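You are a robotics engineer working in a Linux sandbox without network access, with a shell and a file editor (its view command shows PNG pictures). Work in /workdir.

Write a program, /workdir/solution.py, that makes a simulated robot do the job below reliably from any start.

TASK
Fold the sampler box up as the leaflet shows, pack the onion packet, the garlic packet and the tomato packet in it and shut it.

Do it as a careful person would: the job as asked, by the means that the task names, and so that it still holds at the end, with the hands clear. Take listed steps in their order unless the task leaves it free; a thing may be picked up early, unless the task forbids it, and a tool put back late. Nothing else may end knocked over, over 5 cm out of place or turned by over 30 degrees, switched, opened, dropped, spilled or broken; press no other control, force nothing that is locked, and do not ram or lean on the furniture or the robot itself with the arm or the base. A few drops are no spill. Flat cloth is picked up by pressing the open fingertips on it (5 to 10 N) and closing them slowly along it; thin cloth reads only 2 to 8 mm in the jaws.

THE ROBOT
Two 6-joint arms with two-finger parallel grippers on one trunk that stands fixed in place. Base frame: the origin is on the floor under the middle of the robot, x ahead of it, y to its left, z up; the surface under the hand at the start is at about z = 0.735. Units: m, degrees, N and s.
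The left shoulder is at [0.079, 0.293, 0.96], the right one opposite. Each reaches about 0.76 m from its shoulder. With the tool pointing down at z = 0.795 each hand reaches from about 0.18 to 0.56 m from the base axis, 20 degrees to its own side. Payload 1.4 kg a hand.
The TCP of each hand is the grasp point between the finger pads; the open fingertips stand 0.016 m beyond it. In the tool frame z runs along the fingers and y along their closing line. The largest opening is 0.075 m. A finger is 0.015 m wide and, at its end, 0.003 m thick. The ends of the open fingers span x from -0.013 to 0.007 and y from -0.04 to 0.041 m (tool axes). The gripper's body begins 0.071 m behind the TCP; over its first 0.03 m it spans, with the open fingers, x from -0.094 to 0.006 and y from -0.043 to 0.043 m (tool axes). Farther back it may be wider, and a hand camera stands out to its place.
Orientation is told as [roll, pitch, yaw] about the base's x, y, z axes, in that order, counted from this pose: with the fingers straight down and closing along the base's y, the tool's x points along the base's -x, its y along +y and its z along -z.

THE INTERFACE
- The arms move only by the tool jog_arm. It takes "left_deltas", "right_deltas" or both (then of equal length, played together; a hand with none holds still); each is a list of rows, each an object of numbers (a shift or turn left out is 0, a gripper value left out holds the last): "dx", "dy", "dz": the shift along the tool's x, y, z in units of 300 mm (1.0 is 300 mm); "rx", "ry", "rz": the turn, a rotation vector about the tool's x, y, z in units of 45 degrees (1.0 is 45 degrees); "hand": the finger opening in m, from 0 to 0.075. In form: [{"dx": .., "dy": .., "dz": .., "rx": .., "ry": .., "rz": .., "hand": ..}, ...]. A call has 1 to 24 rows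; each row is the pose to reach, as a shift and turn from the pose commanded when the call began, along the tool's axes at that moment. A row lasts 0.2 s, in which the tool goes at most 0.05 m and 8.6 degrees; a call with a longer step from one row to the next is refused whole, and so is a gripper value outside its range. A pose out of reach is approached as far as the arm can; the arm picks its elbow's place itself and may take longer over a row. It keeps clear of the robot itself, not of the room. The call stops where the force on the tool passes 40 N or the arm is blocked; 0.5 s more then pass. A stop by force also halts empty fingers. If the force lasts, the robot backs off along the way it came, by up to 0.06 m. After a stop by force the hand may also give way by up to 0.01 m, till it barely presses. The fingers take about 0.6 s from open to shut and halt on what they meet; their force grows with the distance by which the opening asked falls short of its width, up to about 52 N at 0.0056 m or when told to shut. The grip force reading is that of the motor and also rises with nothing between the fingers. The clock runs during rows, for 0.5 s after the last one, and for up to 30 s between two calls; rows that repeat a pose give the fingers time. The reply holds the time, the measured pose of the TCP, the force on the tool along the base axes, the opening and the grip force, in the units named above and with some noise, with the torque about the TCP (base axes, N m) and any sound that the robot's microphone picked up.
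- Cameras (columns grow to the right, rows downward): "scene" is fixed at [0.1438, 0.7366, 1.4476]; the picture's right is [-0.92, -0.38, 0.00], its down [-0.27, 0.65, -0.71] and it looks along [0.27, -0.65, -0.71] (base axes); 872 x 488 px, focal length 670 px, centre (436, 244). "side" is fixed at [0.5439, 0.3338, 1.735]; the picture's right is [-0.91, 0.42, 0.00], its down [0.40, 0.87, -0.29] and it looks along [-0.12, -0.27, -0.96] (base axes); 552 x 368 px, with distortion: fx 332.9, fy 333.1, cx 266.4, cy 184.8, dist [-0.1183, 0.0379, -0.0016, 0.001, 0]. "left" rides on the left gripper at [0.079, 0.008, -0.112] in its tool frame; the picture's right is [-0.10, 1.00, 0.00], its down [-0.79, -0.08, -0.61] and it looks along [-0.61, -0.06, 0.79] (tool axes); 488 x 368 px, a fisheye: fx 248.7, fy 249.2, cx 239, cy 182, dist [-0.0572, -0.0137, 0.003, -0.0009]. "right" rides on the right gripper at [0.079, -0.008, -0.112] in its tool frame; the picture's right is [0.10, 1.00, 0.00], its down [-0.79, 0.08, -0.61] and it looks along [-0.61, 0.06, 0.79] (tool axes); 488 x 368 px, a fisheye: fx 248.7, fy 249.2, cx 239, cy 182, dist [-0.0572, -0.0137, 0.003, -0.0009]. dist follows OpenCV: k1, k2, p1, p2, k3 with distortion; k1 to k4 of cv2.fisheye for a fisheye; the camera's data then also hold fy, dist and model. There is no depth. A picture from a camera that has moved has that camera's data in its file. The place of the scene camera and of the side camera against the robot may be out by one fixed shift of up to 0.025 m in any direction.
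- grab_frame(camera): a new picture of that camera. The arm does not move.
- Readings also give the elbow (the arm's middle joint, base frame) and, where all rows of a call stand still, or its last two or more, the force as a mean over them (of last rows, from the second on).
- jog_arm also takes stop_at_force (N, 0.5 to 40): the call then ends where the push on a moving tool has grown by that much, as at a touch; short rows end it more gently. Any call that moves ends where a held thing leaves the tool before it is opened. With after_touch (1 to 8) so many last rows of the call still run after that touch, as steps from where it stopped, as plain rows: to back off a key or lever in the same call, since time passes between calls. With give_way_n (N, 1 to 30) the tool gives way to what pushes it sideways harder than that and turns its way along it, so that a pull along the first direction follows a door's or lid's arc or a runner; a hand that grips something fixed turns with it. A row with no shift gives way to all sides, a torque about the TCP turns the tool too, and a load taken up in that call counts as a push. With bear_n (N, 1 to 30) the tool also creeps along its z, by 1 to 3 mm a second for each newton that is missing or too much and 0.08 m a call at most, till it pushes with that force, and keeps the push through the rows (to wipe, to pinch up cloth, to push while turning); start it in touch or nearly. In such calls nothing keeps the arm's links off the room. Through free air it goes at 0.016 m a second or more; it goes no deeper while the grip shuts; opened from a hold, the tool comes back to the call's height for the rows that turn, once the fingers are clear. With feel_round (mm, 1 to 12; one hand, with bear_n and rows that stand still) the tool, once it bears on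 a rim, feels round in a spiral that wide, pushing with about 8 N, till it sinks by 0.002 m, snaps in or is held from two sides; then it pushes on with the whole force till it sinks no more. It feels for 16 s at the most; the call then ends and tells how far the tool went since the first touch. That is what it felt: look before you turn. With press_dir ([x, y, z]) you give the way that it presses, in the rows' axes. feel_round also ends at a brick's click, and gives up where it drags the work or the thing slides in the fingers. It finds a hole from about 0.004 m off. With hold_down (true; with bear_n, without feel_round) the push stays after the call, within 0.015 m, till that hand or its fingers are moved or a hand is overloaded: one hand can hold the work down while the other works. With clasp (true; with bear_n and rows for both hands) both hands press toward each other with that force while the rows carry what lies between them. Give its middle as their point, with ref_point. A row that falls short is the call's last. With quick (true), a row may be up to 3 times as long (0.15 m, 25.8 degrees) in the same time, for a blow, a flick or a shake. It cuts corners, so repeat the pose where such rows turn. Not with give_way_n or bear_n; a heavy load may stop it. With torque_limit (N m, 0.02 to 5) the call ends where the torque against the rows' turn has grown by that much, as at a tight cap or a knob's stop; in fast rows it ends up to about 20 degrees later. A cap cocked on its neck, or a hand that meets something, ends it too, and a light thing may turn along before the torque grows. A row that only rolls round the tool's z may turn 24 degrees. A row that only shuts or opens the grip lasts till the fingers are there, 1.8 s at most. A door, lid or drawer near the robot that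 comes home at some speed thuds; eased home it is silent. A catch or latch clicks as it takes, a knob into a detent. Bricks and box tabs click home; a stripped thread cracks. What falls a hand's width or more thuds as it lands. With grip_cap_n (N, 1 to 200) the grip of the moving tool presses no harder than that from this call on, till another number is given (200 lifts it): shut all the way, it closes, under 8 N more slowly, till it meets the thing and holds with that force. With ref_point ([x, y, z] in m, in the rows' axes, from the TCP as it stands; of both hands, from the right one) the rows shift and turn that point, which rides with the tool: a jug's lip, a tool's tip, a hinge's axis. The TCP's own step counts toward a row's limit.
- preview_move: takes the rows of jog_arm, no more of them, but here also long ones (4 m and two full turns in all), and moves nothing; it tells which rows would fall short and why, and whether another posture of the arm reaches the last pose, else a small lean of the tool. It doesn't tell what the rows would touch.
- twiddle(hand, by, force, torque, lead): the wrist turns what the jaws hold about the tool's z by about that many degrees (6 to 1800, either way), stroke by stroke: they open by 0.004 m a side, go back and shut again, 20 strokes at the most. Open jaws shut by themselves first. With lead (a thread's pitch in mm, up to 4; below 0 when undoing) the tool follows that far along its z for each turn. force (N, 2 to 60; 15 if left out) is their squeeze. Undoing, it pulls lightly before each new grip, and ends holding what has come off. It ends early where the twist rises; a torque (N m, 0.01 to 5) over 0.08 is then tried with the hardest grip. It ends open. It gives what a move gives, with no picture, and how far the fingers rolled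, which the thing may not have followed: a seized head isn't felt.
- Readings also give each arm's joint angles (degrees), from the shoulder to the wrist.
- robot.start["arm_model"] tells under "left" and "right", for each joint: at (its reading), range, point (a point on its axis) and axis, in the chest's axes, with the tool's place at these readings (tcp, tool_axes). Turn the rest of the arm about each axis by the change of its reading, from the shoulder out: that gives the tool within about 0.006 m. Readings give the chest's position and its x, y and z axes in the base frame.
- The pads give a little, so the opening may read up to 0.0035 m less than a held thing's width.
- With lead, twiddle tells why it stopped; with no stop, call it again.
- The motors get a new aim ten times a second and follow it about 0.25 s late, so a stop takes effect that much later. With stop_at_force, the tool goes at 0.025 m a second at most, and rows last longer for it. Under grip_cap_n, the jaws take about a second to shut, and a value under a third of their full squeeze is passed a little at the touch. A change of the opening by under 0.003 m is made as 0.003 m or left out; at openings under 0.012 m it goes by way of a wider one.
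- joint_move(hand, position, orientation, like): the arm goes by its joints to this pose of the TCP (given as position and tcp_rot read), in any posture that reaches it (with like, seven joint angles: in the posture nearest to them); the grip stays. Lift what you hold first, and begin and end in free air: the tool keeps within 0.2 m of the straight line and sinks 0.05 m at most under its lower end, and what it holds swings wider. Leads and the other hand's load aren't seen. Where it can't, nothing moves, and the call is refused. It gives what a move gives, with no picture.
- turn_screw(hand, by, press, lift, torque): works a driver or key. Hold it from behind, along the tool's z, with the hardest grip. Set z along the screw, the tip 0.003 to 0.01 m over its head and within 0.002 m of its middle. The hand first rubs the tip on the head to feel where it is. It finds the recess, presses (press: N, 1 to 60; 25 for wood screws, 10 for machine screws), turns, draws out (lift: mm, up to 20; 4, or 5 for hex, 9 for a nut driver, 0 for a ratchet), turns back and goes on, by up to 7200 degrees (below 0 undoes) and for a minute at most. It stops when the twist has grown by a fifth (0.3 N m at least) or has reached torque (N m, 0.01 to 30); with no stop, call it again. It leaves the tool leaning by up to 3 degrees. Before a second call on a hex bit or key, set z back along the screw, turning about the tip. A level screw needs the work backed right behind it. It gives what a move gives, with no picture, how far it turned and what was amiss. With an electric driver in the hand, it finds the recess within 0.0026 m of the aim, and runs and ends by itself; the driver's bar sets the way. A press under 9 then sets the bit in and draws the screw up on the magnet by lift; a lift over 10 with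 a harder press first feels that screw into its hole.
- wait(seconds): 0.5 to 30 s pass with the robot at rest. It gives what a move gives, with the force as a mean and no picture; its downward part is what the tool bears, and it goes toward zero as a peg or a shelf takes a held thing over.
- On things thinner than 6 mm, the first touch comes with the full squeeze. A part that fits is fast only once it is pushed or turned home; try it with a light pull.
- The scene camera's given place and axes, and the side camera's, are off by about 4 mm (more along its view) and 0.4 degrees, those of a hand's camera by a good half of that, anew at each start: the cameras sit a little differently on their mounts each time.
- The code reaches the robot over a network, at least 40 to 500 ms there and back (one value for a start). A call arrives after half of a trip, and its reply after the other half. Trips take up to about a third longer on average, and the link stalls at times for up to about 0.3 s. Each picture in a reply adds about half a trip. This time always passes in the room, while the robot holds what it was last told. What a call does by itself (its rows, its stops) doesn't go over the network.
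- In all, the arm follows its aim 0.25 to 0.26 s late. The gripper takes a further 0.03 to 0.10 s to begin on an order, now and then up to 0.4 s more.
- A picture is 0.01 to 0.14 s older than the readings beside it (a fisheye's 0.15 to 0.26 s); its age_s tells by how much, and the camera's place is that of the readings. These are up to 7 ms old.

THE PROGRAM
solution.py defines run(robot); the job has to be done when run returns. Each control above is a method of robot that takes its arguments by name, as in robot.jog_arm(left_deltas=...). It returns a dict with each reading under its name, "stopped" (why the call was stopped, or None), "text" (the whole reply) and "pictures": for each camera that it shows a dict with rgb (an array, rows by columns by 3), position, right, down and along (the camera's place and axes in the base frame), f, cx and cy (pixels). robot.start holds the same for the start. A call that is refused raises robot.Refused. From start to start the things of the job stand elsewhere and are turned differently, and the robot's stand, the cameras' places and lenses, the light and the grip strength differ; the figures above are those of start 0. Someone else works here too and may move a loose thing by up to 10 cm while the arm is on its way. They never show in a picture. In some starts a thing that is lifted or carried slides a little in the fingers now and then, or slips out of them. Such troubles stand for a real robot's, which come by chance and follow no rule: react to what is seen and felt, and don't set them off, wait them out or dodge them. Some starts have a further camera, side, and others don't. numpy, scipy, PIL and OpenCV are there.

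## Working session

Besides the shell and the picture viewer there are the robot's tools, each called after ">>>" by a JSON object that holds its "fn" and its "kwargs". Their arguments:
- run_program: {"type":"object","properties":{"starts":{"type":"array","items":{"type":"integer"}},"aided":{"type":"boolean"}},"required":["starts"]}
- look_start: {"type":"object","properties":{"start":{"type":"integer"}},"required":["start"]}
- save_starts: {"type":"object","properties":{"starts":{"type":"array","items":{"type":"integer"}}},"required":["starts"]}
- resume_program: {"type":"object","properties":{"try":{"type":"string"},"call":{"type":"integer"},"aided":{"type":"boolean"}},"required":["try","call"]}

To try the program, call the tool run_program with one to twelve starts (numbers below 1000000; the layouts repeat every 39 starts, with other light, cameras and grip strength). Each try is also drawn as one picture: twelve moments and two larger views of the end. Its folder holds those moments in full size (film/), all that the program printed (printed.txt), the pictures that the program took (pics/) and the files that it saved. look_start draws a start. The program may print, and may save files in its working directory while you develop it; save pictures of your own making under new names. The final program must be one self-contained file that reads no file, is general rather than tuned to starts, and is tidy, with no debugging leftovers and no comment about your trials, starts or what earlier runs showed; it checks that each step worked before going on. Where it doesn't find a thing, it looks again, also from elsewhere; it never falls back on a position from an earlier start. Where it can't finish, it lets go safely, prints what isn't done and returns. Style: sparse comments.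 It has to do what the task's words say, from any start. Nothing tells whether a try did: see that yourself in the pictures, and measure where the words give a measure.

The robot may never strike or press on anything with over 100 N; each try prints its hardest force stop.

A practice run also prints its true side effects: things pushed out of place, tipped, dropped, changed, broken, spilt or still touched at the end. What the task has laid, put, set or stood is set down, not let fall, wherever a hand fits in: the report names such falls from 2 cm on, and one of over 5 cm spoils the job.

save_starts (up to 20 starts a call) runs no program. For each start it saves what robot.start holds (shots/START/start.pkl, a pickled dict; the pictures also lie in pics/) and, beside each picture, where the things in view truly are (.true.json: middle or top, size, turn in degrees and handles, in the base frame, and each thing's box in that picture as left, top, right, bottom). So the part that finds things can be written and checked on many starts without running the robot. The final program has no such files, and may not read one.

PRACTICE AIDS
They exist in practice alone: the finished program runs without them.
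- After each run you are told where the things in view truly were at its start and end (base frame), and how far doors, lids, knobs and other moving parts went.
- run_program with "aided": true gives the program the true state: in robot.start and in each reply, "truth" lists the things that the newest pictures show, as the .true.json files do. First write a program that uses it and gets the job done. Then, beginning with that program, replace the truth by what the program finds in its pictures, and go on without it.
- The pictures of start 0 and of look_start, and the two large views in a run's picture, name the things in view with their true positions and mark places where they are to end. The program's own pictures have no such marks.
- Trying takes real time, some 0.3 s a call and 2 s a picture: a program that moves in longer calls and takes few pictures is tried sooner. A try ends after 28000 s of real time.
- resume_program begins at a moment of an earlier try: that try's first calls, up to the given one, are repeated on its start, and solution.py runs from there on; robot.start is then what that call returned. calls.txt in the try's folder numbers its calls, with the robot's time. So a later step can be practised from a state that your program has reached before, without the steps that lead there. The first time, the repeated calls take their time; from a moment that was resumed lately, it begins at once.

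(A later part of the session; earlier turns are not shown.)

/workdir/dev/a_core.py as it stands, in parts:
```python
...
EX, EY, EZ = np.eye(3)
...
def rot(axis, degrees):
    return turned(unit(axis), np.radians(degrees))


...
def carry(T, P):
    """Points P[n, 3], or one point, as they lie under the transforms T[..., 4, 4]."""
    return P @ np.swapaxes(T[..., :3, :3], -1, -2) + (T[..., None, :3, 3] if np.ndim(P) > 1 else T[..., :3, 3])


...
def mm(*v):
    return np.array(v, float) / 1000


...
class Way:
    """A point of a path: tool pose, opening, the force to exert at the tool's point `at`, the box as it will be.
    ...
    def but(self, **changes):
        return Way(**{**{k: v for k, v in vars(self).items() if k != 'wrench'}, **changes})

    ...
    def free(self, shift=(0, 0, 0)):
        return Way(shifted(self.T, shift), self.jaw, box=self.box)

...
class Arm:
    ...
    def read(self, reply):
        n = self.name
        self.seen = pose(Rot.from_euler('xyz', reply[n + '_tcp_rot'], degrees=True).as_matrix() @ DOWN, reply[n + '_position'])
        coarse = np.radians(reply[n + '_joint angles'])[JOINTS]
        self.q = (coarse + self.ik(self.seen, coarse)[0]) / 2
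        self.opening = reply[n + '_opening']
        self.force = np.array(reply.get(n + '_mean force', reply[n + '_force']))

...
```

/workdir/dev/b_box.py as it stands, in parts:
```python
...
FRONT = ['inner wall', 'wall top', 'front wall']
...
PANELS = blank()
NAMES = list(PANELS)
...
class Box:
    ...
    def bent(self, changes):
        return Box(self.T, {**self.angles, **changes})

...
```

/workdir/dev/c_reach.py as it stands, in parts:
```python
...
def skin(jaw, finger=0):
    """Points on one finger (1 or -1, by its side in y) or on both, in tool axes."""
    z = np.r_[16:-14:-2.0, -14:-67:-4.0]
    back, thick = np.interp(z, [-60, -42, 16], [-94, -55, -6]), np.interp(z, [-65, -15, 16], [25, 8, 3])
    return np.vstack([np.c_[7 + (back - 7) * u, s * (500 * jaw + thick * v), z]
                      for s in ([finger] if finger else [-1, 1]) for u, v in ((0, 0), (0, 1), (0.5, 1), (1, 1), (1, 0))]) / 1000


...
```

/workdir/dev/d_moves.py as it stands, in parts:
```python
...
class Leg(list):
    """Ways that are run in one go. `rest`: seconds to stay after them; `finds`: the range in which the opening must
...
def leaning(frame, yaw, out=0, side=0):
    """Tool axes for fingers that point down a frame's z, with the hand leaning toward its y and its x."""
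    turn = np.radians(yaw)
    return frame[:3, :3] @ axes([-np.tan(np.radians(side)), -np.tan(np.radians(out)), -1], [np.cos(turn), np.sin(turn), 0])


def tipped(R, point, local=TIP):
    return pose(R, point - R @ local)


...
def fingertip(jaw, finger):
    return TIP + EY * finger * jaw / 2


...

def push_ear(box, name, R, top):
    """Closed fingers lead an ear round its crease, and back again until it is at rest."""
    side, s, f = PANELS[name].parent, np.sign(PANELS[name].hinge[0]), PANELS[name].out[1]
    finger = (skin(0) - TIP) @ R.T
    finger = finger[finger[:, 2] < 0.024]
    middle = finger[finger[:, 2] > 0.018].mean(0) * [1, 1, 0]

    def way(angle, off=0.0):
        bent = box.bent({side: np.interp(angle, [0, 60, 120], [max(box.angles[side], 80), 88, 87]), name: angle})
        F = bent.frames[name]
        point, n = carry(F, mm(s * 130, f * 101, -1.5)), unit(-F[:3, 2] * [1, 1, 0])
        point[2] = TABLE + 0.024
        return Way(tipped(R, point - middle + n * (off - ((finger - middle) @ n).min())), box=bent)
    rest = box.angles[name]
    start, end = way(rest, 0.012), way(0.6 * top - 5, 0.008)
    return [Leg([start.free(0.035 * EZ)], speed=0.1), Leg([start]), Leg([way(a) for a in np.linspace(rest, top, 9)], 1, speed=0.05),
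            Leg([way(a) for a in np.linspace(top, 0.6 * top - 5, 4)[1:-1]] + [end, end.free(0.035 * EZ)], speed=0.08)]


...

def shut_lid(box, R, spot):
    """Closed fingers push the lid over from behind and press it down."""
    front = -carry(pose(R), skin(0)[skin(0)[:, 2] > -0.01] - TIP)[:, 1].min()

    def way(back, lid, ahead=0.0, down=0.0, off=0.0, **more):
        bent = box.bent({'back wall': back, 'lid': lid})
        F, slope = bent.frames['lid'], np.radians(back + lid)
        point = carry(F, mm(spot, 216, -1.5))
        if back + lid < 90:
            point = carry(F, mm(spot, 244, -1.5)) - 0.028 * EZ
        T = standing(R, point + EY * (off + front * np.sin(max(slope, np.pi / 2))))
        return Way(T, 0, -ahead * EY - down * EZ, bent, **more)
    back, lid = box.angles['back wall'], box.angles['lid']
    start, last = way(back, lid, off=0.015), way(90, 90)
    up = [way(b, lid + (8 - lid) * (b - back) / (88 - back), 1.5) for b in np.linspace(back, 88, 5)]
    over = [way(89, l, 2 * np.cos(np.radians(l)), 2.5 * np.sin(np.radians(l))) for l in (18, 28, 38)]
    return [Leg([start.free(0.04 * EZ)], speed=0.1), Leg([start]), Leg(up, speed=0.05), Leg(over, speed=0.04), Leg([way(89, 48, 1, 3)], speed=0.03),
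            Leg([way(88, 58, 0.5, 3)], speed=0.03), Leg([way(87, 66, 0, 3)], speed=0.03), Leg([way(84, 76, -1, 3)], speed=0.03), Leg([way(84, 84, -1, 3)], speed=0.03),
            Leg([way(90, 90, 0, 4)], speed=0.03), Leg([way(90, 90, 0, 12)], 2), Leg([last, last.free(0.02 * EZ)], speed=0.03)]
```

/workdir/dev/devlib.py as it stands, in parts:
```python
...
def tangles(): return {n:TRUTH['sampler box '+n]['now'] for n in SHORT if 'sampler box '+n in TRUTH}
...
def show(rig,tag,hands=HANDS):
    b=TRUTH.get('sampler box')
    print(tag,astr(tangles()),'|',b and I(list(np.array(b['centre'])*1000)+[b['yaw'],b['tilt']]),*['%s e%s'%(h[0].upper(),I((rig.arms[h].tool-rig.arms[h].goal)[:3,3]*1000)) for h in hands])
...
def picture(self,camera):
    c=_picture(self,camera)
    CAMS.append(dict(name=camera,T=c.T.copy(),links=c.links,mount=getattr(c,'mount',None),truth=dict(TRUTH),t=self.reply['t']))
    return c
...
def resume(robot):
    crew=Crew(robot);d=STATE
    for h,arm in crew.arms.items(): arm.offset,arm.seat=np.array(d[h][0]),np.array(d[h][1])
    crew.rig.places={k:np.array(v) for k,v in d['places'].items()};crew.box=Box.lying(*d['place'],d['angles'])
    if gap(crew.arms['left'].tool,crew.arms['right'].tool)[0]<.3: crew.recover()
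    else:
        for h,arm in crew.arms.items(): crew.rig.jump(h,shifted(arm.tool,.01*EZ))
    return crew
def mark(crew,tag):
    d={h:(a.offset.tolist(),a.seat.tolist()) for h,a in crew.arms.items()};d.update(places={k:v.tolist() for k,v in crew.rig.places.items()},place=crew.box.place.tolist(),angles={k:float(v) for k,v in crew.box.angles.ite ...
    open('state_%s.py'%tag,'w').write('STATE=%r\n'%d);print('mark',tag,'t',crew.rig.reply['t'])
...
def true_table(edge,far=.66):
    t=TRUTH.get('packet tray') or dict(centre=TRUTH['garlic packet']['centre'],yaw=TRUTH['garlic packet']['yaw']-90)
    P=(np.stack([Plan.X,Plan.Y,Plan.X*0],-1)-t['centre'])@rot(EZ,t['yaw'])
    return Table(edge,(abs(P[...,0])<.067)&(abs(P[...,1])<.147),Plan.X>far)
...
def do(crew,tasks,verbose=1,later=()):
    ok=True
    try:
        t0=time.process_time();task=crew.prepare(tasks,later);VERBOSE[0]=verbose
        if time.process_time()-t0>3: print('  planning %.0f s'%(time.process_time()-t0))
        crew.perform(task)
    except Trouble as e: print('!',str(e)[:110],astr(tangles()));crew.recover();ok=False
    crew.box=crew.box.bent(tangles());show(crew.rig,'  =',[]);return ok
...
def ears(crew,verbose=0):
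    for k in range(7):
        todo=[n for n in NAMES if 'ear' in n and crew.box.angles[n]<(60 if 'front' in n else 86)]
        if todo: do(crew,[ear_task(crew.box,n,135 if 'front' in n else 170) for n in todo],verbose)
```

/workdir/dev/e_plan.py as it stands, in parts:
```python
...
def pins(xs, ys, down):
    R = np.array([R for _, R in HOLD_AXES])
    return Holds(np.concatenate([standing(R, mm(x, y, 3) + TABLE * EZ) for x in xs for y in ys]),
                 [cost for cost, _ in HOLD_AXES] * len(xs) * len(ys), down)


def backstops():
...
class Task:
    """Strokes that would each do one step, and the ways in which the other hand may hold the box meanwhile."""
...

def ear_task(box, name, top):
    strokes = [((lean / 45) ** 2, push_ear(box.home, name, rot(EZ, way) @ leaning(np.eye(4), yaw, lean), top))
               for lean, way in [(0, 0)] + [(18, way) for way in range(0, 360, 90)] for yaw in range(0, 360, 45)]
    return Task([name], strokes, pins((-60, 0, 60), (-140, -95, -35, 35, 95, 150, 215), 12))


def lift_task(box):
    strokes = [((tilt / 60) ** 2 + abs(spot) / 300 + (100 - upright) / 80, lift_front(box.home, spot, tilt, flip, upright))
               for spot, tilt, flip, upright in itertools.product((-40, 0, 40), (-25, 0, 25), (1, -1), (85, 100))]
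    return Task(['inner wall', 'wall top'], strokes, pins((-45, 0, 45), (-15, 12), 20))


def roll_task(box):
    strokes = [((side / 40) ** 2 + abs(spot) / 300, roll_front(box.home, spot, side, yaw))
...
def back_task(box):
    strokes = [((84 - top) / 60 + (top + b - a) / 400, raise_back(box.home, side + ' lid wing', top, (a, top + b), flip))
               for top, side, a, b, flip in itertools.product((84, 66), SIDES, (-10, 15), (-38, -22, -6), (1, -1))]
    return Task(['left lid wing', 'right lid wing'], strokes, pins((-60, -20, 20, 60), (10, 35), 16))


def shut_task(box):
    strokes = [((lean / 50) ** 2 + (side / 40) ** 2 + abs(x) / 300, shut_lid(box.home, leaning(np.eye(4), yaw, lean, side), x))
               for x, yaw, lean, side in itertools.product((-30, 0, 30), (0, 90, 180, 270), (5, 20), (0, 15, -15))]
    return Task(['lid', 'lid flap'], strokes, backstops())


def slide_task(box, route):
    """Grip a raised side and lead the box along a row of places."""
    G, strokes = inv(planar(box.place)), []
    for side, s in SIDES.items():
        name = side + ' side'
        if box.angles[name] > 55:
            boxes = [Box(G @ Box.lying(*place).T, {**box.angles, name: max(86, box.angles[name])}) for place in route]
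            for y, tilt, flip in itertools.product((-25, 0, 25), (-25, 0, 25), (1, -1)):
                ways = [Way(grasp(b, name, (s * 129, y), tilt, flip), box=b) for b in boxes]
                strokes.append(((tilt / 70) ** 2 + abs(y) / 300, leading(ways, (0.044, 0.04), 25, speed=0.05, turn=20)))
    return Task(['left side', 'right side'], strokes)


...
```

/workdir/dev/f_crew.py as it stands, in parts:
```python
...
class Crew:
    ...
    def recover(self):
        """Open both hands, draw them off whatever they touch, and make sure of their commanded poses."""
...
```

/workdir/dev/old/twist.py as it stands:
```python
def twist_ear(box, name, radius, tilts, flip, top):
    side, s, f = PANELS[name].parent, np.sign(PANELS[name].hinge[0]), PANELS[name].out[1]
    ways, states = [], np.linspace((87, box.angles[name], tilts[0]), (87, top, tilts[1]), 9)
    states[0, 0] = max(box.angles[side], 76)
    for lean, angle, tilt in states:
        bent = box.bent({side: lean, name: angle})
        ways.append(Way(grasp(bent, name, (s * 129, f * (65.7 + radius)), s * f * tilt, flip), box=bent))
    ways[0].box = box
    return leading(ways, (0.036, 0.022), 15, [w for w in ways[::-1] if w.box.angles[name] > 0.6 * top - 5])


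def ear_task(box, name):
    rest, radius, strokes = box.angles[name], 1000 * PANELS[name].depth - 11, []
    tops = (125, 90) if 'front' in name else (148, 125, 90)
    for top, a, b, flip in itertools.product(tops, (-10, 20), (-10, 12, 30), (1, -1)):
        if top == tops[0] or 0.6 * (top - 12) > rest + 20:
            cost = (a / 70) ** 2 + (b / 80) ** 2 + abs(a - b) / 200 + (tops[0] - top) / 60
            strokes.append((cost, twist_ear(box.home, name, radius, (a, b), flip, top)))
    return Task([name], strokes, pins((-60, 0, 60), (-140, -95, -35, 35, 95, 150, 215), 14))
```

```bash
cd /workdir/dev; sed -n 335,404p a_core.py; cat mk.sh last.sh x8.py t9.py; ls ../runs | tail -12; ls ../shots | head -50 | tr '\n' ' '
```

```text
        self.send({hand: [(self.arms[hand].q_cmd, opening)] * 2}, **options)

    def rest(self, seconds):
        self.take(self.robot.wait(seconds=seconds))

    def picture(self, camera):
        cam = Camera(self.robot.grab_frame(camera=camera)['pictures'][camera], self.arms.get(camera))
        cam.T = self.places.get(camera, cam.T)
        cam.links = np.vstack([limb(arm, arm.tool, 0)[1][:7] for arm in self.arms.values() if arm is not cam.arm])
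        return cam


# ---------------------------------------------------------------- cameras

class Camera:
    def __init__(self, shot, arm=None):
        self.rgb, self.arm = shot['rgb'], arm
        self.lens = {k: shot.get(k) for k in ('f', 'fy', 'cx', 'cy', 'dist', 'model')}
        R = Rot.from_matrix(np.column_stack([shot['right'], shot['down'], shot['along']])).as_matrix()
        self.T = pose(R, shot['position'])
        if arm is not None:
            self.mount = arm.seat @ inv(arm.seen) @ self.T
            self.q, self.T = arm.q, arm.tool @ self.mount
        self.filtered, self.links = None, []

    def pivot(self):
        return self.T[:3, 3] if self.arm is None else (self.T @ inv(self.mount))[:3, 3]

    def inside(self, u):
        height, width = self.rgb.shape[:2]
        ok = (u[..., 0] > 4) & (u[..., 0] < width - 5) & (u[..., 1] > 4) & (u[..., 1] < height - 5)
        if self.lens['model'] == 'fisheye':
            ok &= np.hypot(u[..., 0] - self.lens['cx'], u[..., 1] - self.lens['cy']) < 0.93 * self.lens['f']
        return ok

    def layers(self):
        """Log pictures of red over blue and of brightness; also finds the table's tint and what counts as dark."""
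        if self.filtered is None:
            logs = np.log(cv2.GaussianBlur(self.rgb.astype(np.float32), (0, 0), 0.7) + 4)
            self.filtered = warm, light = logs[..., 0] - logs[..., 2], logs.mean(-1)
            u = self.project(np.mgrid[0.3:0.75:0.01, -0.35:0.6:0.01, TABLE:TABLE + 0.5].reshape(3, -1).T)
            col, row = u[self.inside(u)].astype(int).T
            if len(col) < 50:
                row, col = np.mgrid[50:300:10, 100:400:10].reshape(2, -1)
            self.dark = np.percentile(light[row, col], 75) - 0.95
            self.neutral = np.percentile(warm[row, col][light[row, col] > self.dark + 0.3], 15) + 0.02
            for *centre, radius in self.links:
                depth = (centre - self.T[:3, 3]) @ self.T[:3, 2]
                if depth > 0.1:
                    cv2.circle(light, tuple(map(int, self.project(centre))), int(1.1 * self.lens['f'] * radius / depth), 0, -1)
        return self.filtered

    def project(self, P):
        x, y, z = np.moveaxis((np.asarray(P) - self.T[:3, 3]) @ self.T[:3, :3], -1, 0)
        lens = self.lens
        if lens['model'] == 'fisheye':
            r = np.hypot(x, y) + 1e-12
            t, k = np.minimum(np.arctan2(r, z), 1.5), lens['dist']
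            t2 = t * t
            g = t * (1 + t2 * (k[0] + t2 * (k[1] + t2 * (k[2] + t2 * k[3])))) / r
            u, v = x * g, y * g
        else:
            z = np.maximum(z, 0.01)
            u, v = np.clip(x / z, -1.5, 1.5), np.clip(y / z, -1.5, 1.5)
            if lens['dist'] is not None:
                k1, k2, p1, p2, k3 = lens['dist']
                r2 = u * u + v * v
                g = 1 + r2 * (k1 + r2 * (k2 + r2 * k3))
                u, v = u * g + 2 * p1 * u * v + p2 * (r2 + 2 * u * u), v * g + p1 * (r2 + 2 * v * v) + 2 * p2 * u * v
        return np.stack([lens['f'] * u + lens['cx'], (lens['fy'] or lens['f']) * v + lens['cy']], -1)
#!/bin/bash
cd /workdir/dev; cat [a-g]_*.py devlib.py "$@" > ../solution.py; python3 -m py_compile ../solution.py && rm -rf ../__pycache__
ls -d /workdir/runs/* | tail -${1:-1} | head -1
def nip(box,name,R0,spot,N,H,top=40):
    C,depth=box.crease(name),PANELS[name].depth
    finger=int(np.sign(R0[:,1]@C[:3,1]));a=.075-depth-.009
    A=carry(C,[spot,-a,HALF])
    def way(jaw,lean,n,outer,h,angle=0,speed=None,shut=False):
        R=rot(C[:3,0],lean)@R0;tip=fingertip(jaw,-finger)
        T=tipped(R,A,tip);T[2,3]+=A[2]-carry(T,skin(jaw,-finger))[:,2].min()
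        return Way(T,jaw,(outer-n)*EZ-h*C[:3,1],box.bent({name:angle}),tip,speed,C[:3,0]*outer*jaw,shut)
    down=way(.075,-2.3,2,-2,0,speed=.015)
    ways=[down.free(.006*EZ),down,way(.075,-2.3,N,-3,0),way(a+depth,-2.6,N,-3,.35*H,shut=True)]
    T=PANELS[name].V@PANELS[name].axis
    for angle,lift in ((5,3),(15,5),(25,4),(top,1)):
        e=depth*np.array([np.cos(np.radians(angle)),np.sin(np.radians(angle))])+[a,-.003]
        ways.append(way(round(np.hypot(*e),4),np.degrees(np.arctan2(e[1],e[0])),N,lift,.35*H,angle,shut=True))
    return ways
def main(robot):
    crew=resume(robot);rig=crew.rig
    for n,N,H,split in (('left side',24,13,1),('right side',24,13,0),('left lid wing',24,13,0),('right lid wing',24,13,0),('lid flap',26,16,0)):
      try:
        b=crew.box;C=b.crease(n);opts=[]
        for h,arm in crew.arms.items():
            for yaw in (0,180):
                for side in (0,-12,12,-25,25):
                    ws=nip(b,n,leaning(C,yaw,0,side),0,N,H)
                    sp=min(min(limb(arm,w.T,w.jaw)[0],limb(arm,commanded(arm,w),w.jaw)[0]) for w in ws)
                    opts.append((min(sp,20)-abs(side)/3,sp,h,side,ws))
        _,sp,h,side,ws=max(opts,key=lambda o:o[0]);print(n,h,side,round(sp))
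        if sp<3: continue
        arm=crew.arms[h]
        crew.travel(**{h:ws[0].back(.07),other(h):Way(crew.parks[other(h)],.075)})
        rig.move(.08,**{h:ws[:3]})
        rig.send({h:[(arm.q_cmd,0)]*6},grip_cap_n=H);rig.move(.05,**{h:[ws[3]]})
        def rep(w): print('  ',w.box.angles[n],'jaw %.1f/%.1f'%(arm.opening*1e3,w.jaw*1e3),rig.reply[h+'_grip_force'],'e',I((carry(arm.tool,fingertip(arm.opening,np.sign(w.at[1])))-carry(w.T,w.at))@C[:3,:3]*1e3),'rot',I(np.degrees(logm(arm.tool[:3,:3]@w.T[:3,:3].T))@C[:3,:3]),'F',I(arm.force@C[:3,:3]),astr(tangles()),I(tbox().place*[1e3,1e3,1]))
        rep(ws[3])
        for part in ([[w] for w in ws[4:]] if split else [ws[4:]]): rig.move(.05,15,**{h:part});rep(part[-1])
        w=ws[-1].but(shut=False,jaw=.075,force=(0,0,-3),torque=0)
        rig.send({h:[(arm.q_cmd,.075)]*2},grip_cap_n=200);rig.move(.1,**{h:[w,w.free(.03*EZ),w.free(.08*EZ)]});show(rig,'  left',[]);crew.box=crew.box.bent(tangles())
      except Trouble as e: print(e,astr(tangles()));crew.recover();rig.grip(h,.075)
from off2 import *
crew=crew_at(11)
crew.table=Table(.15,Plan.X>5,Plan.X>.66)
S={'left side':84,'right side':84};E={**S,**{n:75 for n in NAMES if 'ear' in n}}
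K={**E,'left side':90,'right side':90,'left front ear':90,'right front ear':90,**dict.fromkeys(FRONT,90)};W={**K,'left lid wing':92,'right lid wing':92};P={**W,'lid flap':94}
B=lambda a:Box.lying(0,0,0).bent(a)
def build(which):
    T={}
    for w in which:
        t0=time.time()
        T[w]={'LS':lambda:nip_task(B({}),'left side',160),'RS':lambda:nip_task(B({}),'right side',160),
          'LF':lambda:ear_task(B(S),'left front ear',135),'RF':lambda:ear_task(B(S),'right front ear',135),'LB':lambda:ear_task(B(S),'left back ear',170),'RB':lambda:ear_task(B(S),'right back ear',170),
          'I':lambda:nip_task(B(E),'inner wall',138),'I2':lambda:nip_task(B({**E,'inner wall':35}),'inner wall',138),'lift':lambda:lift_task(B({**E,'wall top':62})),'roll':lambda:roll_task(B({**E,'front wall':42,'wall top':36})),
          'click':lambda:click_task(B(K)),'LW':lambda:nip_task(B(K),'left lid wing',170),'RW':lambda:nip_task(B(K),'right lid wing',170),'P':lambda:nip_task(B(W),'lid flap',170),
          'back':lambda:back_task(B(P)),'shut':lambda:shut_task(B({**P,'back wall':46}))}[w]()
        print(w,len(T[w].strokes),'%.1fs'%(time.time()-t0),end='; ')
    print();return T
def table(T,xs=(.32,.37,.42,.47),ys=(-.05,.0,.05,.1,.15,.2,.25,.3),yaws=(-120,-90,-60,-30,0,30,60)):
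    print('yaw:   ',*['%-*d'%(len(ys),a) for a in yaws])
    for w,t in T.items():
        t0=time.time()
        for x in xs: print('%-4s%3d'%(w,x*100),*[''.join((lambda c:'.' if c>2.4 else str(int(c*4)))(t.cost(crew,(x,y,a))) for y in ys) for a in yaws],'%.1fs'%(time.time()-t0) if x==xs[-1] else '')
if __name__=='__main__': table(build(sys.argv[1:]))
040_start11
041_start11
042_start11
043_start11
044_start11
045_start11
046_start11
047_start11
048_start11
049_start11
050_start11
051_start11
0 1 10 11 12 13 14 15 16 17 18 19 2 20 21 22 23 24 25 26 27 28 29 3 30 31 32 33 34 35 36 37 38 39 4 5 6 7 8 9 
```

View /workdir/start0/pics/000_scene.png

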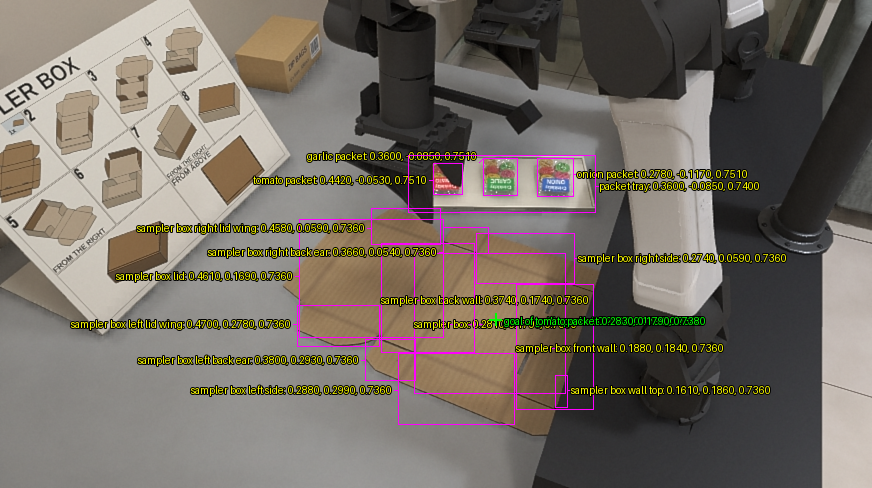

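```bash
cd /workdir/dev; python3 - <<'E'
s=open('d_moves.py').read()
tw=open('old/twist.py').read().split('\n\n\ndef ear_task')[0]
s=s.replace('def push_ear(',tw+'\n\n\ndef push_ear(')
open('d_moves.py','w').write(s)
s=open('e_plan.py').read()
a=s.index('def ear_task');b=s.index('def lift_task')
s=s[:a]+'''def ear_task(box, name, top):
    rest, radius, strokes = box.angles[name], 1000 * PANELS[name].depth - 11, []
    if rest < 30:
        for end, a, b, flip in itertools.product((148, 125, 90) if 'back' in name else (125, 90), (-10, 20), (-10, 12, 30), (1, -1)):
            cost = (a / 70) ** 2 + (b / 80) ** 2 + abs(a - b) / 200 + max(125 - end, 0) / 60
            strokes.append((cost, twist_ear(box.home, name, radius, (a, b), flip, end)))
    else:
        strokes = [((lean / 45) ** 2, push_ear(box.home, name, rot(EZ, way) @ leaning(np.eye(4), yaw, lean), top))
                   for lean, way in [(0, 0)] + [(18, way) for way in range(0, 360, 90)] for yaw in range(0, 360, 45)]
    return Task([name], strokes, pins((-60, 0, 60), (-140, -95, -35, 35, 95, 150, 215), 14))


'''+s[b:]
open('e_plan.py','w').write(s)
E
cat > x5.py <<'E'
def main(robot):
    crew=resume(robot);crew.rig.picture('scene');crew.table=true_table(.217);crew.box=crew.box.bent(tangles())
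    ears(crew,1);mark(crew,'ears')
    if min(crew.box.angles[n] for n in NAMES if 'back ear' in n)<84: return
    if not do(crew,[back_task(crew.box)]): return
    mark(crew,'back')
E
./mk.sh x5.py s11_flap.py
```

```text
(no output)
```

>>> {"fn": "resume_program", "kwargs": {"try": "048_start11", "call": 463, "aided": true}}

```text
start 11: the program ran to its end; ended at 1006 s after 96 calls; force stops 0; side effects: none; picture: runs/052_start11/film.png
truly, at the start (base frame, m): sampler box middle [0.375, 0.141, 0.736], turned -5.0 degrees; onion packet middle [0.541, -0.25, 0.751], turned 141.0 degrees; sampler box inside top [0.375, 0.142, 0.738], turned -5.0 degrees; garlic packet middle [0.47, -0.198, 0.751], turned 144.0 degrees; tomato packet middle [0.398, -0.147, 0.751], turned 147.0 degrees; sampler box front wall middle [0.367, 0.048, 0.736], turned to -0.0 degrees (shut 90.0, open 0.0); sampler box left side middle [0.255, 0.151, 0.736], turned to 0.0 degrees (shut 90.0, open 0.0); sampler box left front ear middle [0.247, 0.056, 0.736], turned to -0.0 degrees (shut 90.0, open 0.0); sampler box wall top middle [0.365, 0.021, 0.736], turned to -0.0 degrees (shut 90.0, open 0.0); sampler box inner wall middle [0.362, -0.005, 0.736], turned to 0.0 degrees (shut 90.0, open 0.0); sampler box back wall middle [0.382, 0.233, 0.736], turned to -0.0 degrees (shut 90.0, open 0.0); sampler box left back ear middle [0.263, 0.242, 0.736], turned to 0.0 degrees (shut 90.0, open 0.0); sampler box right side middle [0.494, 0.131, 0.736], turned to 0.0 degrees (shut 90.0, open 0.0); sampler box right front ear middle [0.486, 0.036, 0.736], turned to -0.0 degrees (shut 90.0, open 0.0); sampler box right back ear middle [0.502, 0.223, 0.736], turned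 to 0.0 degrees (shut 90.0, open 0.0); sampler box lid middle [0.39, 0.32, 0.736], turned to -0.0 degrees (shut 90.0, open 0.0)
truly, at the end (base frame, m): sampler box middle [0.39, 0.02, 0.736], turned -1.0 degrees; onion packet middle [0.541, -0.25, 0.751], turned 142.0 degrees; sampler box inside top [0.39, 0.022, 0.738], turned -1.0 degrees; garlic packet middle [0.469, -0.199, 0.751], turned 145.0 degrees; tomato packet middle [0.398, -0.148, 0.751], turned 148.0 degrees; sampler box wall top middle [0.388, -0.046, 0.784], turned to 89.9 degrees (shut 90.0, open 0.0); sampler box inner wall middle [0.388, -0.042, 0.76], turned to 89.3 degrees (shut 90.0, open 0.0); sampler box right side middle [0.486, 0.018, 0.76], turned to 91.6 degrees (shut 90.0, open 0.0); sampler box front wall middle [0.388, -0.049, 0.76], turned to 89.4 degrees (shut 90.0, open 0.0); sampler box right back ear middle [0.46, 0.085, 0.759], turned to 87.6 degrees (shut 90.0, open 0.0); sampler box left lid wing middle [0.3, 0.189, 0.797], turned to 85.7 degrees (shut 90.0, open 0.0); sampler box back wall middle [0.392, 0.111, 0.746], turned to 23.2 degrees (shut 90.0, open 0.0); sampler box left back ear middle [0.321, 0.087, 0.76], turned to 90.5 degrees (shut 90.0, open 0.0); sampler box left side middle [0.293, 0.022, 0.76], turned to 89.7 degrees (shut 90.0, open 0.0); sampler box lid flap middle [0.394, 0.242, 0.822], turned to 93.4 degrees (shut 90.0, open 0.0); sampler box lid middle [0.393, 0.191, 0.78], turned to -0.3 degrees (shut 90.0, open 0.0)
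truly, parts that move: sampler box front wall turns from 90 (shut) to 0 (open) degrees: -0 at the start, -0 to 89.4 on the way, 89.4 at the end; sampler box left side turns from 90 (shut) to 0 (open) degrees: 0 at the start, 0 to 89.7 on the way, 89.7 at the end; sampler box left front ear turns from 90 (shut) to 0 (open) degrees: -0 at the start, -0 to 89.6 on the way, 89.6 at the end; sampler box wall top turns from 90 (shut) to 0 (open) degrees: -0 at the start, -0 to 90 on the way, 89.9 at the end; sampler box inner wall turns from 90 (shut) to 0 (open) degrees: 0 at the start, 0 to 89.3 on the way, 89.3 at the end; sampler box back wall turns from 90 (shut) to 0 (open) degrees: -0 at the start, -0.1 to 61.8 on the way, 23.2 at the end; sampler box left back ear turns from 90 (shut) to 0 (open) degrees: 0 at the start, 0 to 160.4 on the way, 90.5 at the end; sampler box right side turns from 90 (shut) to 0 (open) degrees: 0 at the start, 0 to 91.6 on the way, 91.6 at the end
```

```bash
cd /workdir/dev; cat $(./last.sh)/log.txt
```

```text
> left back ear left z 0,0,-100 x 0,100,0 hold 60,-140,2 err 5,3,-1 t 846.2 cpu 0.2
   jaw 0.0/0.0 e -2,0,0 F 1,-1,4 x 0,0,0 lag 8 
   jaw 0.0/0.0 e 4,2,0 F 5,-1,-2 x 0,0,0 lag 4 LB160
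   jaw 0.0/0.0 e 3,2,1 F 0,-1,-2 x 0,0,0 lag 9 LB91
  = LS90 RS89 LB91 RB69 RF90? F89 T90 I89 LW86 RW89? P94 | 360,111,736,-12,0
> right back ear left z 0,0,-100 x -100,0,0 hold 60,-140,2 err 3,6,0 t 866.3 cpu 0.3
   jaw 0.0/0.0 e 1,0,1 F 1,0,2 x 0,0,0 lag 12 LF90
   jaw 0.0/0.0 e -1,1,0 F -8,3,2 x 0,0,0 lag 7 RB92 LF90
   jaw 0.0/0.0 e 2,2,-1 F 1,0,-4 x 0,0,0 lag 13 LF90
  = LS90? RS89 LB91 RB70 LF90 RF90? F89 T90 I89 LW86? RW89 P94 | 354,85,737,-19,0
> right back ear left z 0,0,-100 x 0,100,0 hold 60,-140,2 err 5,6,0 t 888.5 cpu 0.4
   jaw 0.0/0.0 e 0,-1,0 F 1,0,2 x 0,0,0 lag 10 
   jaw 0.0/0.0 e 3,1,5 F -8,3,2 x 0,0,0 lag 9 RB96
   jaw 0.0/0.0 e 1,4,-2 F -1,-1,-3 x 0,0,0 lag 15 RS92
  = LS90? RS92 LB91 RB70 LF90? RF90? F89 T90 I89 LW86 RW89 P93 | 353,51,736,-29,0
> right back ear left z 0,0,-100 x 0,-100,0 hold 0,-140,4 err 4,4,0 t 915.4 cpu 0.6
   jaw 0.0/0.0 e 0,1,2 F 0,1,2 x 0,0,0 lag 14 
   jaw 0.0/0.0 e 0,3,3 F -9,1,2 x 0,0,0 lag 8 RB152
   jaw 0.0/0.0 e 1,3,-2 F -1,0,-4 x 0,0,0 lag 15 RB84
  = LS90 RS92 LB91 RB84 LF90? RF90 F89 T90 I89 LW86? RW89 P93? | 356,43,737,-33,0
> right back ear left z 0,0,-100 x 0,-100,0 hold 0,-140,4 err 3,5,0 t 932.6 cpu 0.2
   jaw 0.0/0.0 e 1,1,4 F 0,0,2 x 0,0,0 lag 14 
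   jaw 0.0/0.0 e -2,2,3 F -9,1,1 x 0,0,0 lag 8 RB152
   jaw 0.0/0.0 e -2,2,-5 F -1,-1,-4 x 0,0,0 lag 15 RB88
  = LS90 RS92 LB91 RB88 LF90? RF90? F89 T90 I89 LW86? RW89 P93 | 370,35,736,-33,0
mark ears t 947.2
> left side left z 1,0,-100 x 0,100,0 hold None err 4,-1,0 t 960.1 cpu 0.3
  slid 9 380,35,0 -> 390,20,-1
> left lid wing left z 7,-26,-96 x 2,97,-26 hold 20,10,5 err 6,1,-1 t 980.4 cpu 0.2
   jaw 40.5/40.0 e 0,0,1 F 1,0,4 x 0,0,0 lag 4 
   jaw 2.5/3.0 e 0,-1,-1 F 0,-1,4 x 0,0,0 lag 3 
   jaw 2.5/3.0 e -1,13,1 F -3,7,-3 x 0,0,0 lag 15 B62
   jaw 2.7/3.0 e 0,-4,5 F 2,-4,2 x 0,0,0 lag 4 B35 L9
   jaw 34.5/35.0 e 2,-5,1 F -1,0,-2 x 0,0,0 lag 8 B23
  = LS90 RS92 LB90 RB88 LF90? RF90? F89 T90 I89 B23 LW86 RW89? P93 | 390,20,736,-1,0
mark back t 1005.5
```

```bash
cd /workdir/dev; cp ../runs/052_start11/state_back.py s11_back.py; tail -2 ../runs/052_start11/calls.txt | cut -c1-150
cat > x5.py <<'E'
def main(robot):
    crew=resume(robot);crew.rig.picture('scene');crew.table=true_table(.217);crew.box=crew.box.bent(tangles())
    if not do(crew,[shut_task(crew.box)]): return
    crew.rig.rest(3);crew.rig.picture('scene');crew.rig.rest(1);show(crew.rig,'end',[])
    mark(crew,'shut')
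E
./mk.sh x5.py s11_back.py
```

```text
558 1003.6 s jog_arm
559 1005.5 s jog_arm
```

>>> {"fn": "resume_program", "kwargs": {"try": "052_start11", "call": 559, "aided": true}}

```text
start 11: the program ran to its end; ended at 1056 s after 29 calls; force stops 0; side effects: sampler lid is still touched; picture: runs/053_start11/film.png
truly, at the start (base frame, m): sampler box middle [0.375, 0.141, 0.736], turned -5.0 degrees; onion packet middle [0.541, -0.25, 0.751], turned 141.0 degrees; sampler box inside top [0.375, 0.142, 0.738], turned -5.0 degrees; garlic packet middle [0.47, -0.198, 0.751], turned 144.0 degrees; tomato packet middle [0.398, -0.147, 0.751], turned 147.0 degrees; sampler box front wall middle [0.367, 0.048, 0.736], turned to -0.0 degrees (shut 90.0, open 0.0); sampler box left side middle [0.255, 0.151, 0.736], turned to 0.0 degrees (shut 90.0, open 0.0); sampler box left front ear middle [0.247, 0.056, 0.736], turned to -0.0 degrees (shut 90.0, open 0.0); sampler box wall top middle [0.365, 0.021, 0.736], turned to -0.0 degrees (shut 90.0, open 0.0); sampler box inner wall middle [0.362, -0.005, 0.736], turned to 0.0 degrees (shut 90.0, open 0.0); sampler box back wall middle [0.382, 0.233, 0.736], turned to -0.0 degrees (shut 90.0, open 0.0); sampler box left back ear middle [0.263, 0.242, 0.736], turned to 0.0 degrees (shut 90.0, open 0.0); sampler box right side middle [0.494, 0.131, 0.736], turned to 0.0 degrees (shut 90.0, open 0.0); sampler box right front ear middle [0.486, 0.036, 0.736], turned to -0.0 degrees (shut 90.0, open 0.0); sampler box right back ear middle [0.502, 0.223, 0.736], turned to 0.0 degrees (shut 90.0, open 0.0); sampler box lid middle [0.39, 0.32, 0.736], turned to -0.0 degrees (shut 90.0, open 0.0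)
truly, at the end (base frame, m): sampler box middle [0.388, 0.01, 0.736], turned 1.0 degrees; onion packet middle [0.541, -0.25, 0.751], turned 142.0 degrees; sampler box inside top [0.388, 0.012, 0.738], turned 1.0 degrees; garlic packet middle [0.469, -0.199, 0.751], turned 145.0 degrees; tomato packet middle [0.398, -0.148, 0.751], turned 148.0 degrees; sampler box lid flap middle [0.389, -0.042, 0.825], turned to 93.3 degrees (shut 90.0, open 0.0); sampler box lid middle [0.388, 0.023, 0.813], turned to 63.3 degrees (shut 90.0, open 0.0); sampler box wall top middle [0.389, -0.056, 0.784], turned to 89.8 degrees (shut 90.0, open 0.0); sampler box front wall middle [0.389, -0.059, 0.76], turned to 89.4 degrees (shut 90.0, open 0.0); sampler box inner wall middle [0.389, -0.052, 0.76], turned to 89.3 degrees (shut 90.0, open 0.0); sampler box right lid wing middle [0.48, 0.014, 0.799], turned to 89.6 degrees (shut 90.0, open 0.0); sampler box left lid wing middle [0.295, 0.01, 0.799], turned to 87.4 degrees (shut 90.0, open 0.0); sampler box left front ear middle [0.322, -0.057, 0.76], turned to 89.6 degrees (shut 90.0, open 0.0); sampler box back wall middle [0.386, 0.079, 0.76], turned to 89.3 degrees (shut 90.0, open 0.0); sampler box right side middle [0.484, 0.012, 0.76], turned to 91.5 degrees (shut 90.0, open 0.0); sampler box left side middle [0.291, 0.008, 0.76], turned to 89.6 degrees (shut 90.0, open 0.0)
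truly, parts that move: sampler box front wall turns from 90 (shut) to 0 (open) degrees: -0 at the start, -0 to 89.4 on the way, 89.4 at the end; sampler box left side turns from 90 (shut) to 0 (open) degrees: 0 at the start, 0 to 89.7 on the way, 89.6 at the end; sampler box left front ear turns from 90 (shut) to 0 (open) degrees: -0 at the start, -0 to 89.6 on the way, 89.6 at the end; sampler box wall top turns from 90 (shut) to 0 (open) degrees: -0 at the start, -0 to 90 on the way, 89.8 at the end; sampler box inner wall turns from 90 (shut) to 0 (open) degrees: 0 at the start, 0 to 89.3 on the way, 89.3 at the end; sampler box back wall turns from 90 (shut) to 0 (open) degrees: -0 at the start, -0.1 to 90.6 on the way, 89.3 at the end; sampler box left back ear turns from 90 (shut) to 0 (open) degrees: 0 at the start, 0 to 160.4 on the way, 90.5 at the end; sampler box right side turns from 90 (shut) to 0 (open) degrees: 0 at the start, 0 to 91.6 on the way, 91.5 at the end
```

```bash
cd /workdir/dev; cat $(./last.sh)/log.txt
```

```text
> lid left z 0,-9,-100 x -100,0,0 hold 25,-78,14 err 2,2,0 t 1018.7 cpu 0.2
   jaw 0.0/0.0 e 1,-1,-1 F 0,0,3 x 0,0,0 lag 8 LF90
   jaw 0.0/0.0 e 1,-5,3 F -7,6,0 x 0,0,0 lag 7 LF90 B87 L9
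   jaw 0.0/0.0 e 1,0,0 F -8,8,0 x 0,0,0 lag 15 RB90 LF90 B91 L35
   jaw 0.0/0.0 e 2,2,-3 F -7,7,0 x 0,0,0 lag 14 RB90 LF90 B90 L47
   jaw 0.0/0.0 e 2,2,-3 F -7,8,0 x 0,0,0 lag 12 RB90 LF90 B90 L58
   jaw 0.0/0.0 e 2,2,-3 F -7,6,2 x 0,0,0 lag 11 RB90? LF90 B90 L66
   jaw 0.0/0.0 e 2,5,-1 F -1,2,4 x 0,0,0 lag 21 RB90? LF90 B90 L72
   jaw 0.0/0.0 e 2,9,11 F 0,1,10 x 0,0,0 lag 33 RB90? LF90 B90 L72
   jaw 0.0/0.0 e 2,15,31 F -7,9,16 x 0,0,0 lag 50 RB90? LF90 B90 L72
   jaw 0.0/0.0 e 1,16,30 F -4,8,24 x 0,0,0 lag 72 RB90? LF90 B90 L72
   jaw 0.0/0.0 e 2,15,14 F -3,6,2 x 0,0,0 lag 19 RB90? LF90 B90 L72
  = LS90 RS92 LB90? RB90? LF90 RF90? F89 T90 I89 B89 L64 LW88 RW90 P93 | 388,11,736,1,0
end LS90 RS92 LB90? RB90? LF90 RF90? F89 T90 I89 B89 L63 LW87 RW90 P93 | 388,10,736,1,0
mark shut t 1055.5
```

View /workdir/runs/053_start11/film.png

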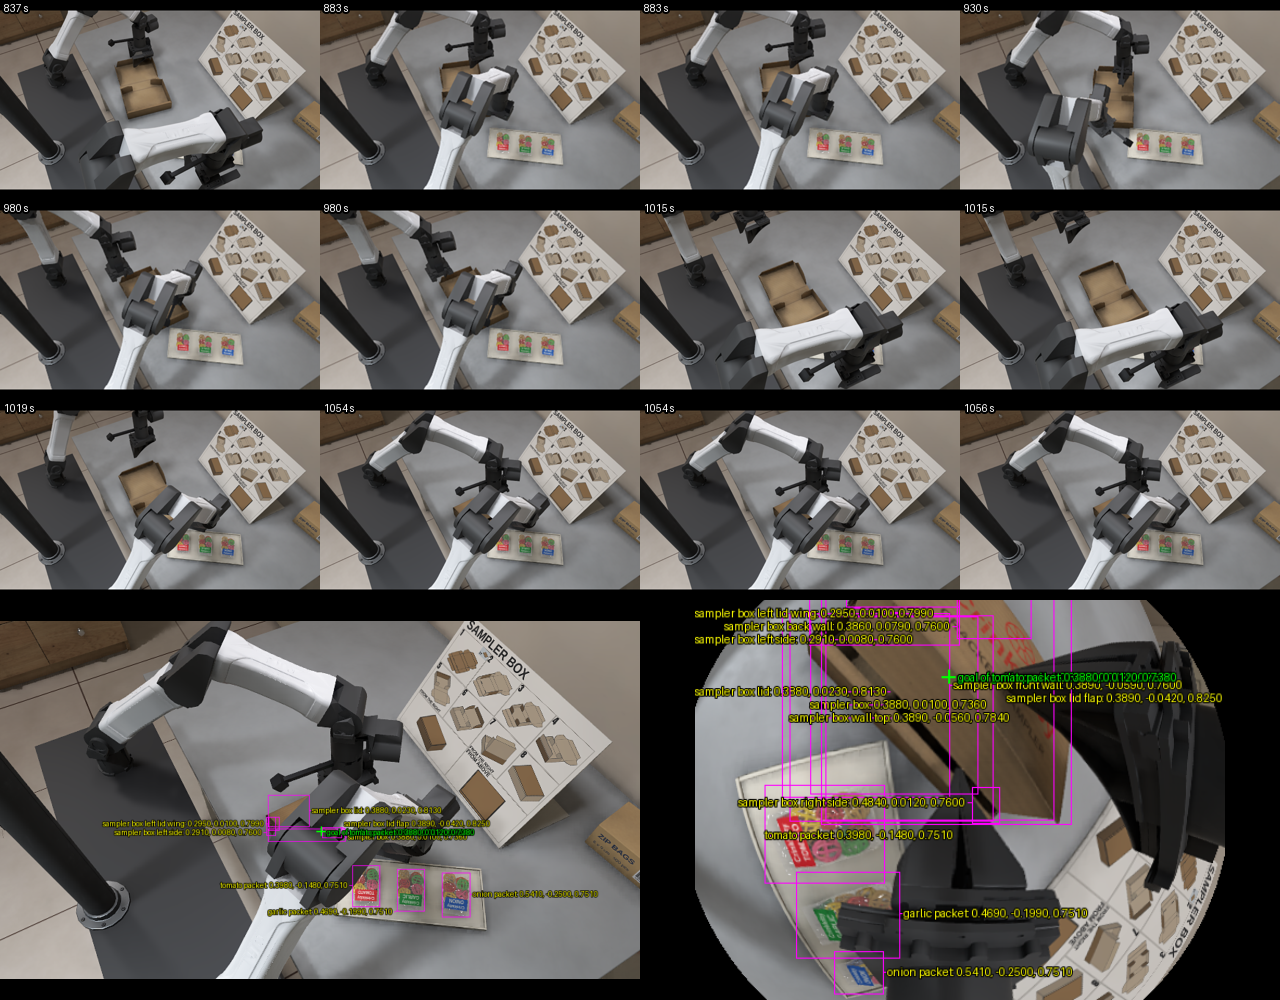

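```bash
cd /workdir/dev; python3 - <<'E'
s=open('d_moves.py').read()
a=s.index('def shut_lid')
s=s[:a]+'''def shut_lid(box, spot, side, yaw, tuck):
    """One finger pushes the lid over from behind, while the other draws its flap in behind the front wall."""
    R = leaning(np.eye(4), yaw, 0, side)
    finger = int(np.sign(R[1, 1]))

    def way(back, lid, jaw=0.055, ahead=0.0, down=0.0, lean=0, off=0.0, **more):
        bent = box.bent({'back wall': back, 'lid': lid})
        F, tip = bent.frames['lid'], fingertip(jaw, finger)
        point = carry(F, mm(spot, 209, -1.5)) if back + lid > 90 else carry(F, mm(spot, 244, -1.5)) - 0.035 * EZ
        T = tipped(rot(EX, lean) @ R, point + off * EY, tip)
        T[2, 3] += point[2] - carry(T, skin(jaw, finger))[:, 2].min()
        return Way(T, jaw, -ahead * EY - down * EZ, bent, tip, **more)
    back, lid = box.angles['back wall'], box.angles['lid']
    start, last = way(back, lid, off=0.012), way(90, 90, 0.04, lean=-6)
    up = [way(b, lid + (8 - lid) * (b - back) / (88 - back), ahead=1.5) for b in np.linspace(back, 88, 5)]
    over = [way(89, l, 0.055, 2 * np.cos(np.radians(l)), 2.5 * np.sin(np.radians(l)), l / 8) for l in (18, 30, 42, 52, 60)]
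    return [Leg([start.free(0.04 * EZ)], speed=0.1), Leg([start]), Leg(up, speed=0.05), Leg(over, speed=0.04),
            Leg([way(87, 66, 0.042 - tuck, 0, 2.5, 8)], 0.5, speed=0.02, squeeze=10, closing=0.02),
            Leg([way(84, 76, 0.042 - tuck, -1, 3, 8)], speed=0.02), Leg([way(85, 84, 0.042 - tuck, -1, 4, 4)], speed=0.02),
            Leg([way(88, 86, 0.04, 0, 4, -2), last.but(force=-5 * EZ)], speed=0.03), Leg([last.but(force=-12 * EZ)], 2),
            Leg([last, last.free(0.02 * EZ)], speed=0.03, squeeze=200)]
'''
open('d_moves.py','w').write(s)
s=open('e_plan.py').read()
a=s.index('def shut_task');b=s.index('def slide_task')
s=s[:a]+'''def shut_task(box, tuck):
    strokes = [((side / 40) ** 2 + abs(x) / 300, shut_lid(box.home, x, side, yaw, tuck))
               for x, yaw, side in itertools.product((-30, 0, 30), (0, 180), (0, 12, -12, 24, -24))]
    return Task(['lid', 'lid flap', *FRONT], strokes, backstops())


'''+s[b:]
open('e_plan.py','w').write(s)
E
cat > x5.py <<'E'
def main(robot):
    crew=resume(robot);crew.rig.picture('scene');crew.table=true_table(.217);crew.box=crew.box.bent(tangles())
    do(crew,[shut_task(crew.box,.007)])
    crew.recover()
    crew.rig.rest(3);crew.rig.picture('scene');crew.rig.rest(1);show(crew.rig,'end',[])
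    crew.rig.rest(20);show(crew.rig,'end',[])
    mark(crew,'shut')
E
./mk.sh x5.py s11_back.py
```

```text
(no output)
```

>>> {"fn": "resume_program", "kwargs": {"try": "052_start11", "call": 559, "aided": true}}

```text
start 11: the program ran to its end; ended at 1090 s after 37 calls; force stops 0; side effects: none; picture: runs/054_start11/film.png
truly, at the start (base frame, m): sampler box middle [0.375, 0.141, 0.736], turned -5.0 degrees; onion packet middle [0.541, -0.25, 0.751], turned 141.0 degrees; sampler box inside top [0.375, 0.142, 0.738], turned -5.0 degrees; garlic packet middle [0.47, -0.198, 0.751], turned 144.0 degrees; tomato packet middle [0.398, -0.147, 0.751], turned 147.0 degrees; sampler box front wall middle [0.367, 0.048, 0.736], turned to -0.0 degrees (shut 90.0, open 0.0); sampler box left side middle [0.255, 0.151, 0.736], turned to 0.0 degrees (shut 90.0, open 0.0); sampler box left front ear middle [0.247, 0.056, 0.736], turned to -0.0 degrees (shut 90.0, open 0.0); sampler box wall top middle [0.365, 0.021, 0.736], turned to -0.0 degrees (shut 90.0, open 0.0); sampler box inner wall middle [0.362, -0.005, 0.736], turned to 0.0 degrees (shut 90.0, open 0.0); sampler box back wall middle [0.382, 0.233, 0.736], turned to -0.0 degrees (shut 90.0, open 0.0); sampler box left back ear middle [0.263, 0.242, 0.736], turned to 0.0 degrees (shut 90.0, open 0.0); sampler box right side middle [0.494, 0.131, 0.736], turned to 0.0 degrees (shut 90.0, open 0.0); sampler box right front ear middle [0.486, 0.036, 0.736], turned to -0.0 degrees (shut 90.0, open 0.0); sampler box right back ear middle [0.502, 0.223, 0.736], turned to 0.0 degrees (shut 90.0, open 0.0); sampler box lid middle [0.39, 0.32, 0.736], turned to -0.0 degrees (shut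 90.0, open 0.0)
truly, at the end (base frame, m): sampler box middle [0.387, 0.009, 0.736], turned 4.0 degrees; onion packet middle [0.543, -0.25, 0.751], turned 142.0 degrees; sampler box inside top [0.387, 0.011, 0.738], turned 4.0 degrees; garlic packet middle [0.48, -0.195, 0.751], turned 143.0 degrees; tomato packet middle [0.399, -0.148, 0.751], turned 147.0 degrees; sampler box lid flap middle [0.382, 0.087, 0.899], turned to 93.8 degrees (shut 90.0, open 0.0); sampler box lid middle [0.381, 0.107, 0.837], turned to 40.8 degrees (shut 90.0, open 0.0); sampler box left lid wing middle [0.289, 0.083, 0.839], turned to 85.9 degrees (shut 90.0, open 0.0); sampler box right lid wing middle [0.474, 0.095, 0.839], turned to 89.2 degrees (shut 90.0, open 0.0); packet tray middle [0.471, -0.199, 0.74], turned 55.0 degrees; sampler box back wall middle [0.382, 0.093, 0.755], turned to 50.2 degrees (shut 90.0, open 0.0); sampler box left back ear middle [0.313, 0.07, 0.76], turned to 90.0 degrees (shut 90.0, open 0.0); sampler box left front ear middle [0.324, -0.061, 0.76], turned to 89.6 degrees (shut 90.0, open 0.0); sampler box wall top middle [0.391, -0.057, 0.784], turned to 89.4 degrees (shut 90.0, open 0.0); sampler box front wall middle [0.391, -0.06, 0.76], turned to 89.4 degrees (shut 90.0, open 0.0); sampler box right back ear middle [0.452, 0.08, 0.759], turned to 88.2 degrees (shut 90.0, open 0.0)
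truly, parts that move: sampler box front wall turns from 90 (shut) to 0 (open) degrees: -0 at the start, -0 to 89.4 on the way, 89.4 at the end; sampler box left side turns from 90 (shut) to 0 (open) degrees: 0 at the start, 0 to 89.7 on the way, 89.6 at the end; sampler box left front ear turns from 90 (shut) to 0 (open) degrees: -0 at the start, -0 to 89.6 on the way, 89.6 at the end; sampler box wall top turns from 90 (shut) to 0 (open) degrees: -0 at the start, -0 to 89.9 on the way, 89.4 at the end; sampler box inner wall turns from 90 (shut) to 0 (open) degrees: 0 at the start, 0 to 89.7 on the way, 89.7 at the end; sampler box back wall turns from 90 (shut) to 0 (open) degrees: -0 at the start, -0 to 90.6 on the way, 50.2 at the end; sampler box left back ear turns from 90 (shut) to 0 (open) degrees: 0 at the start, 0 to 90.5 on the way, 90 at the end; sampler box right side turns from 90 (shut) to 0 (open) degrees: 0 at the start, 0 to 91.6 on the way, 91.5 at the end
```

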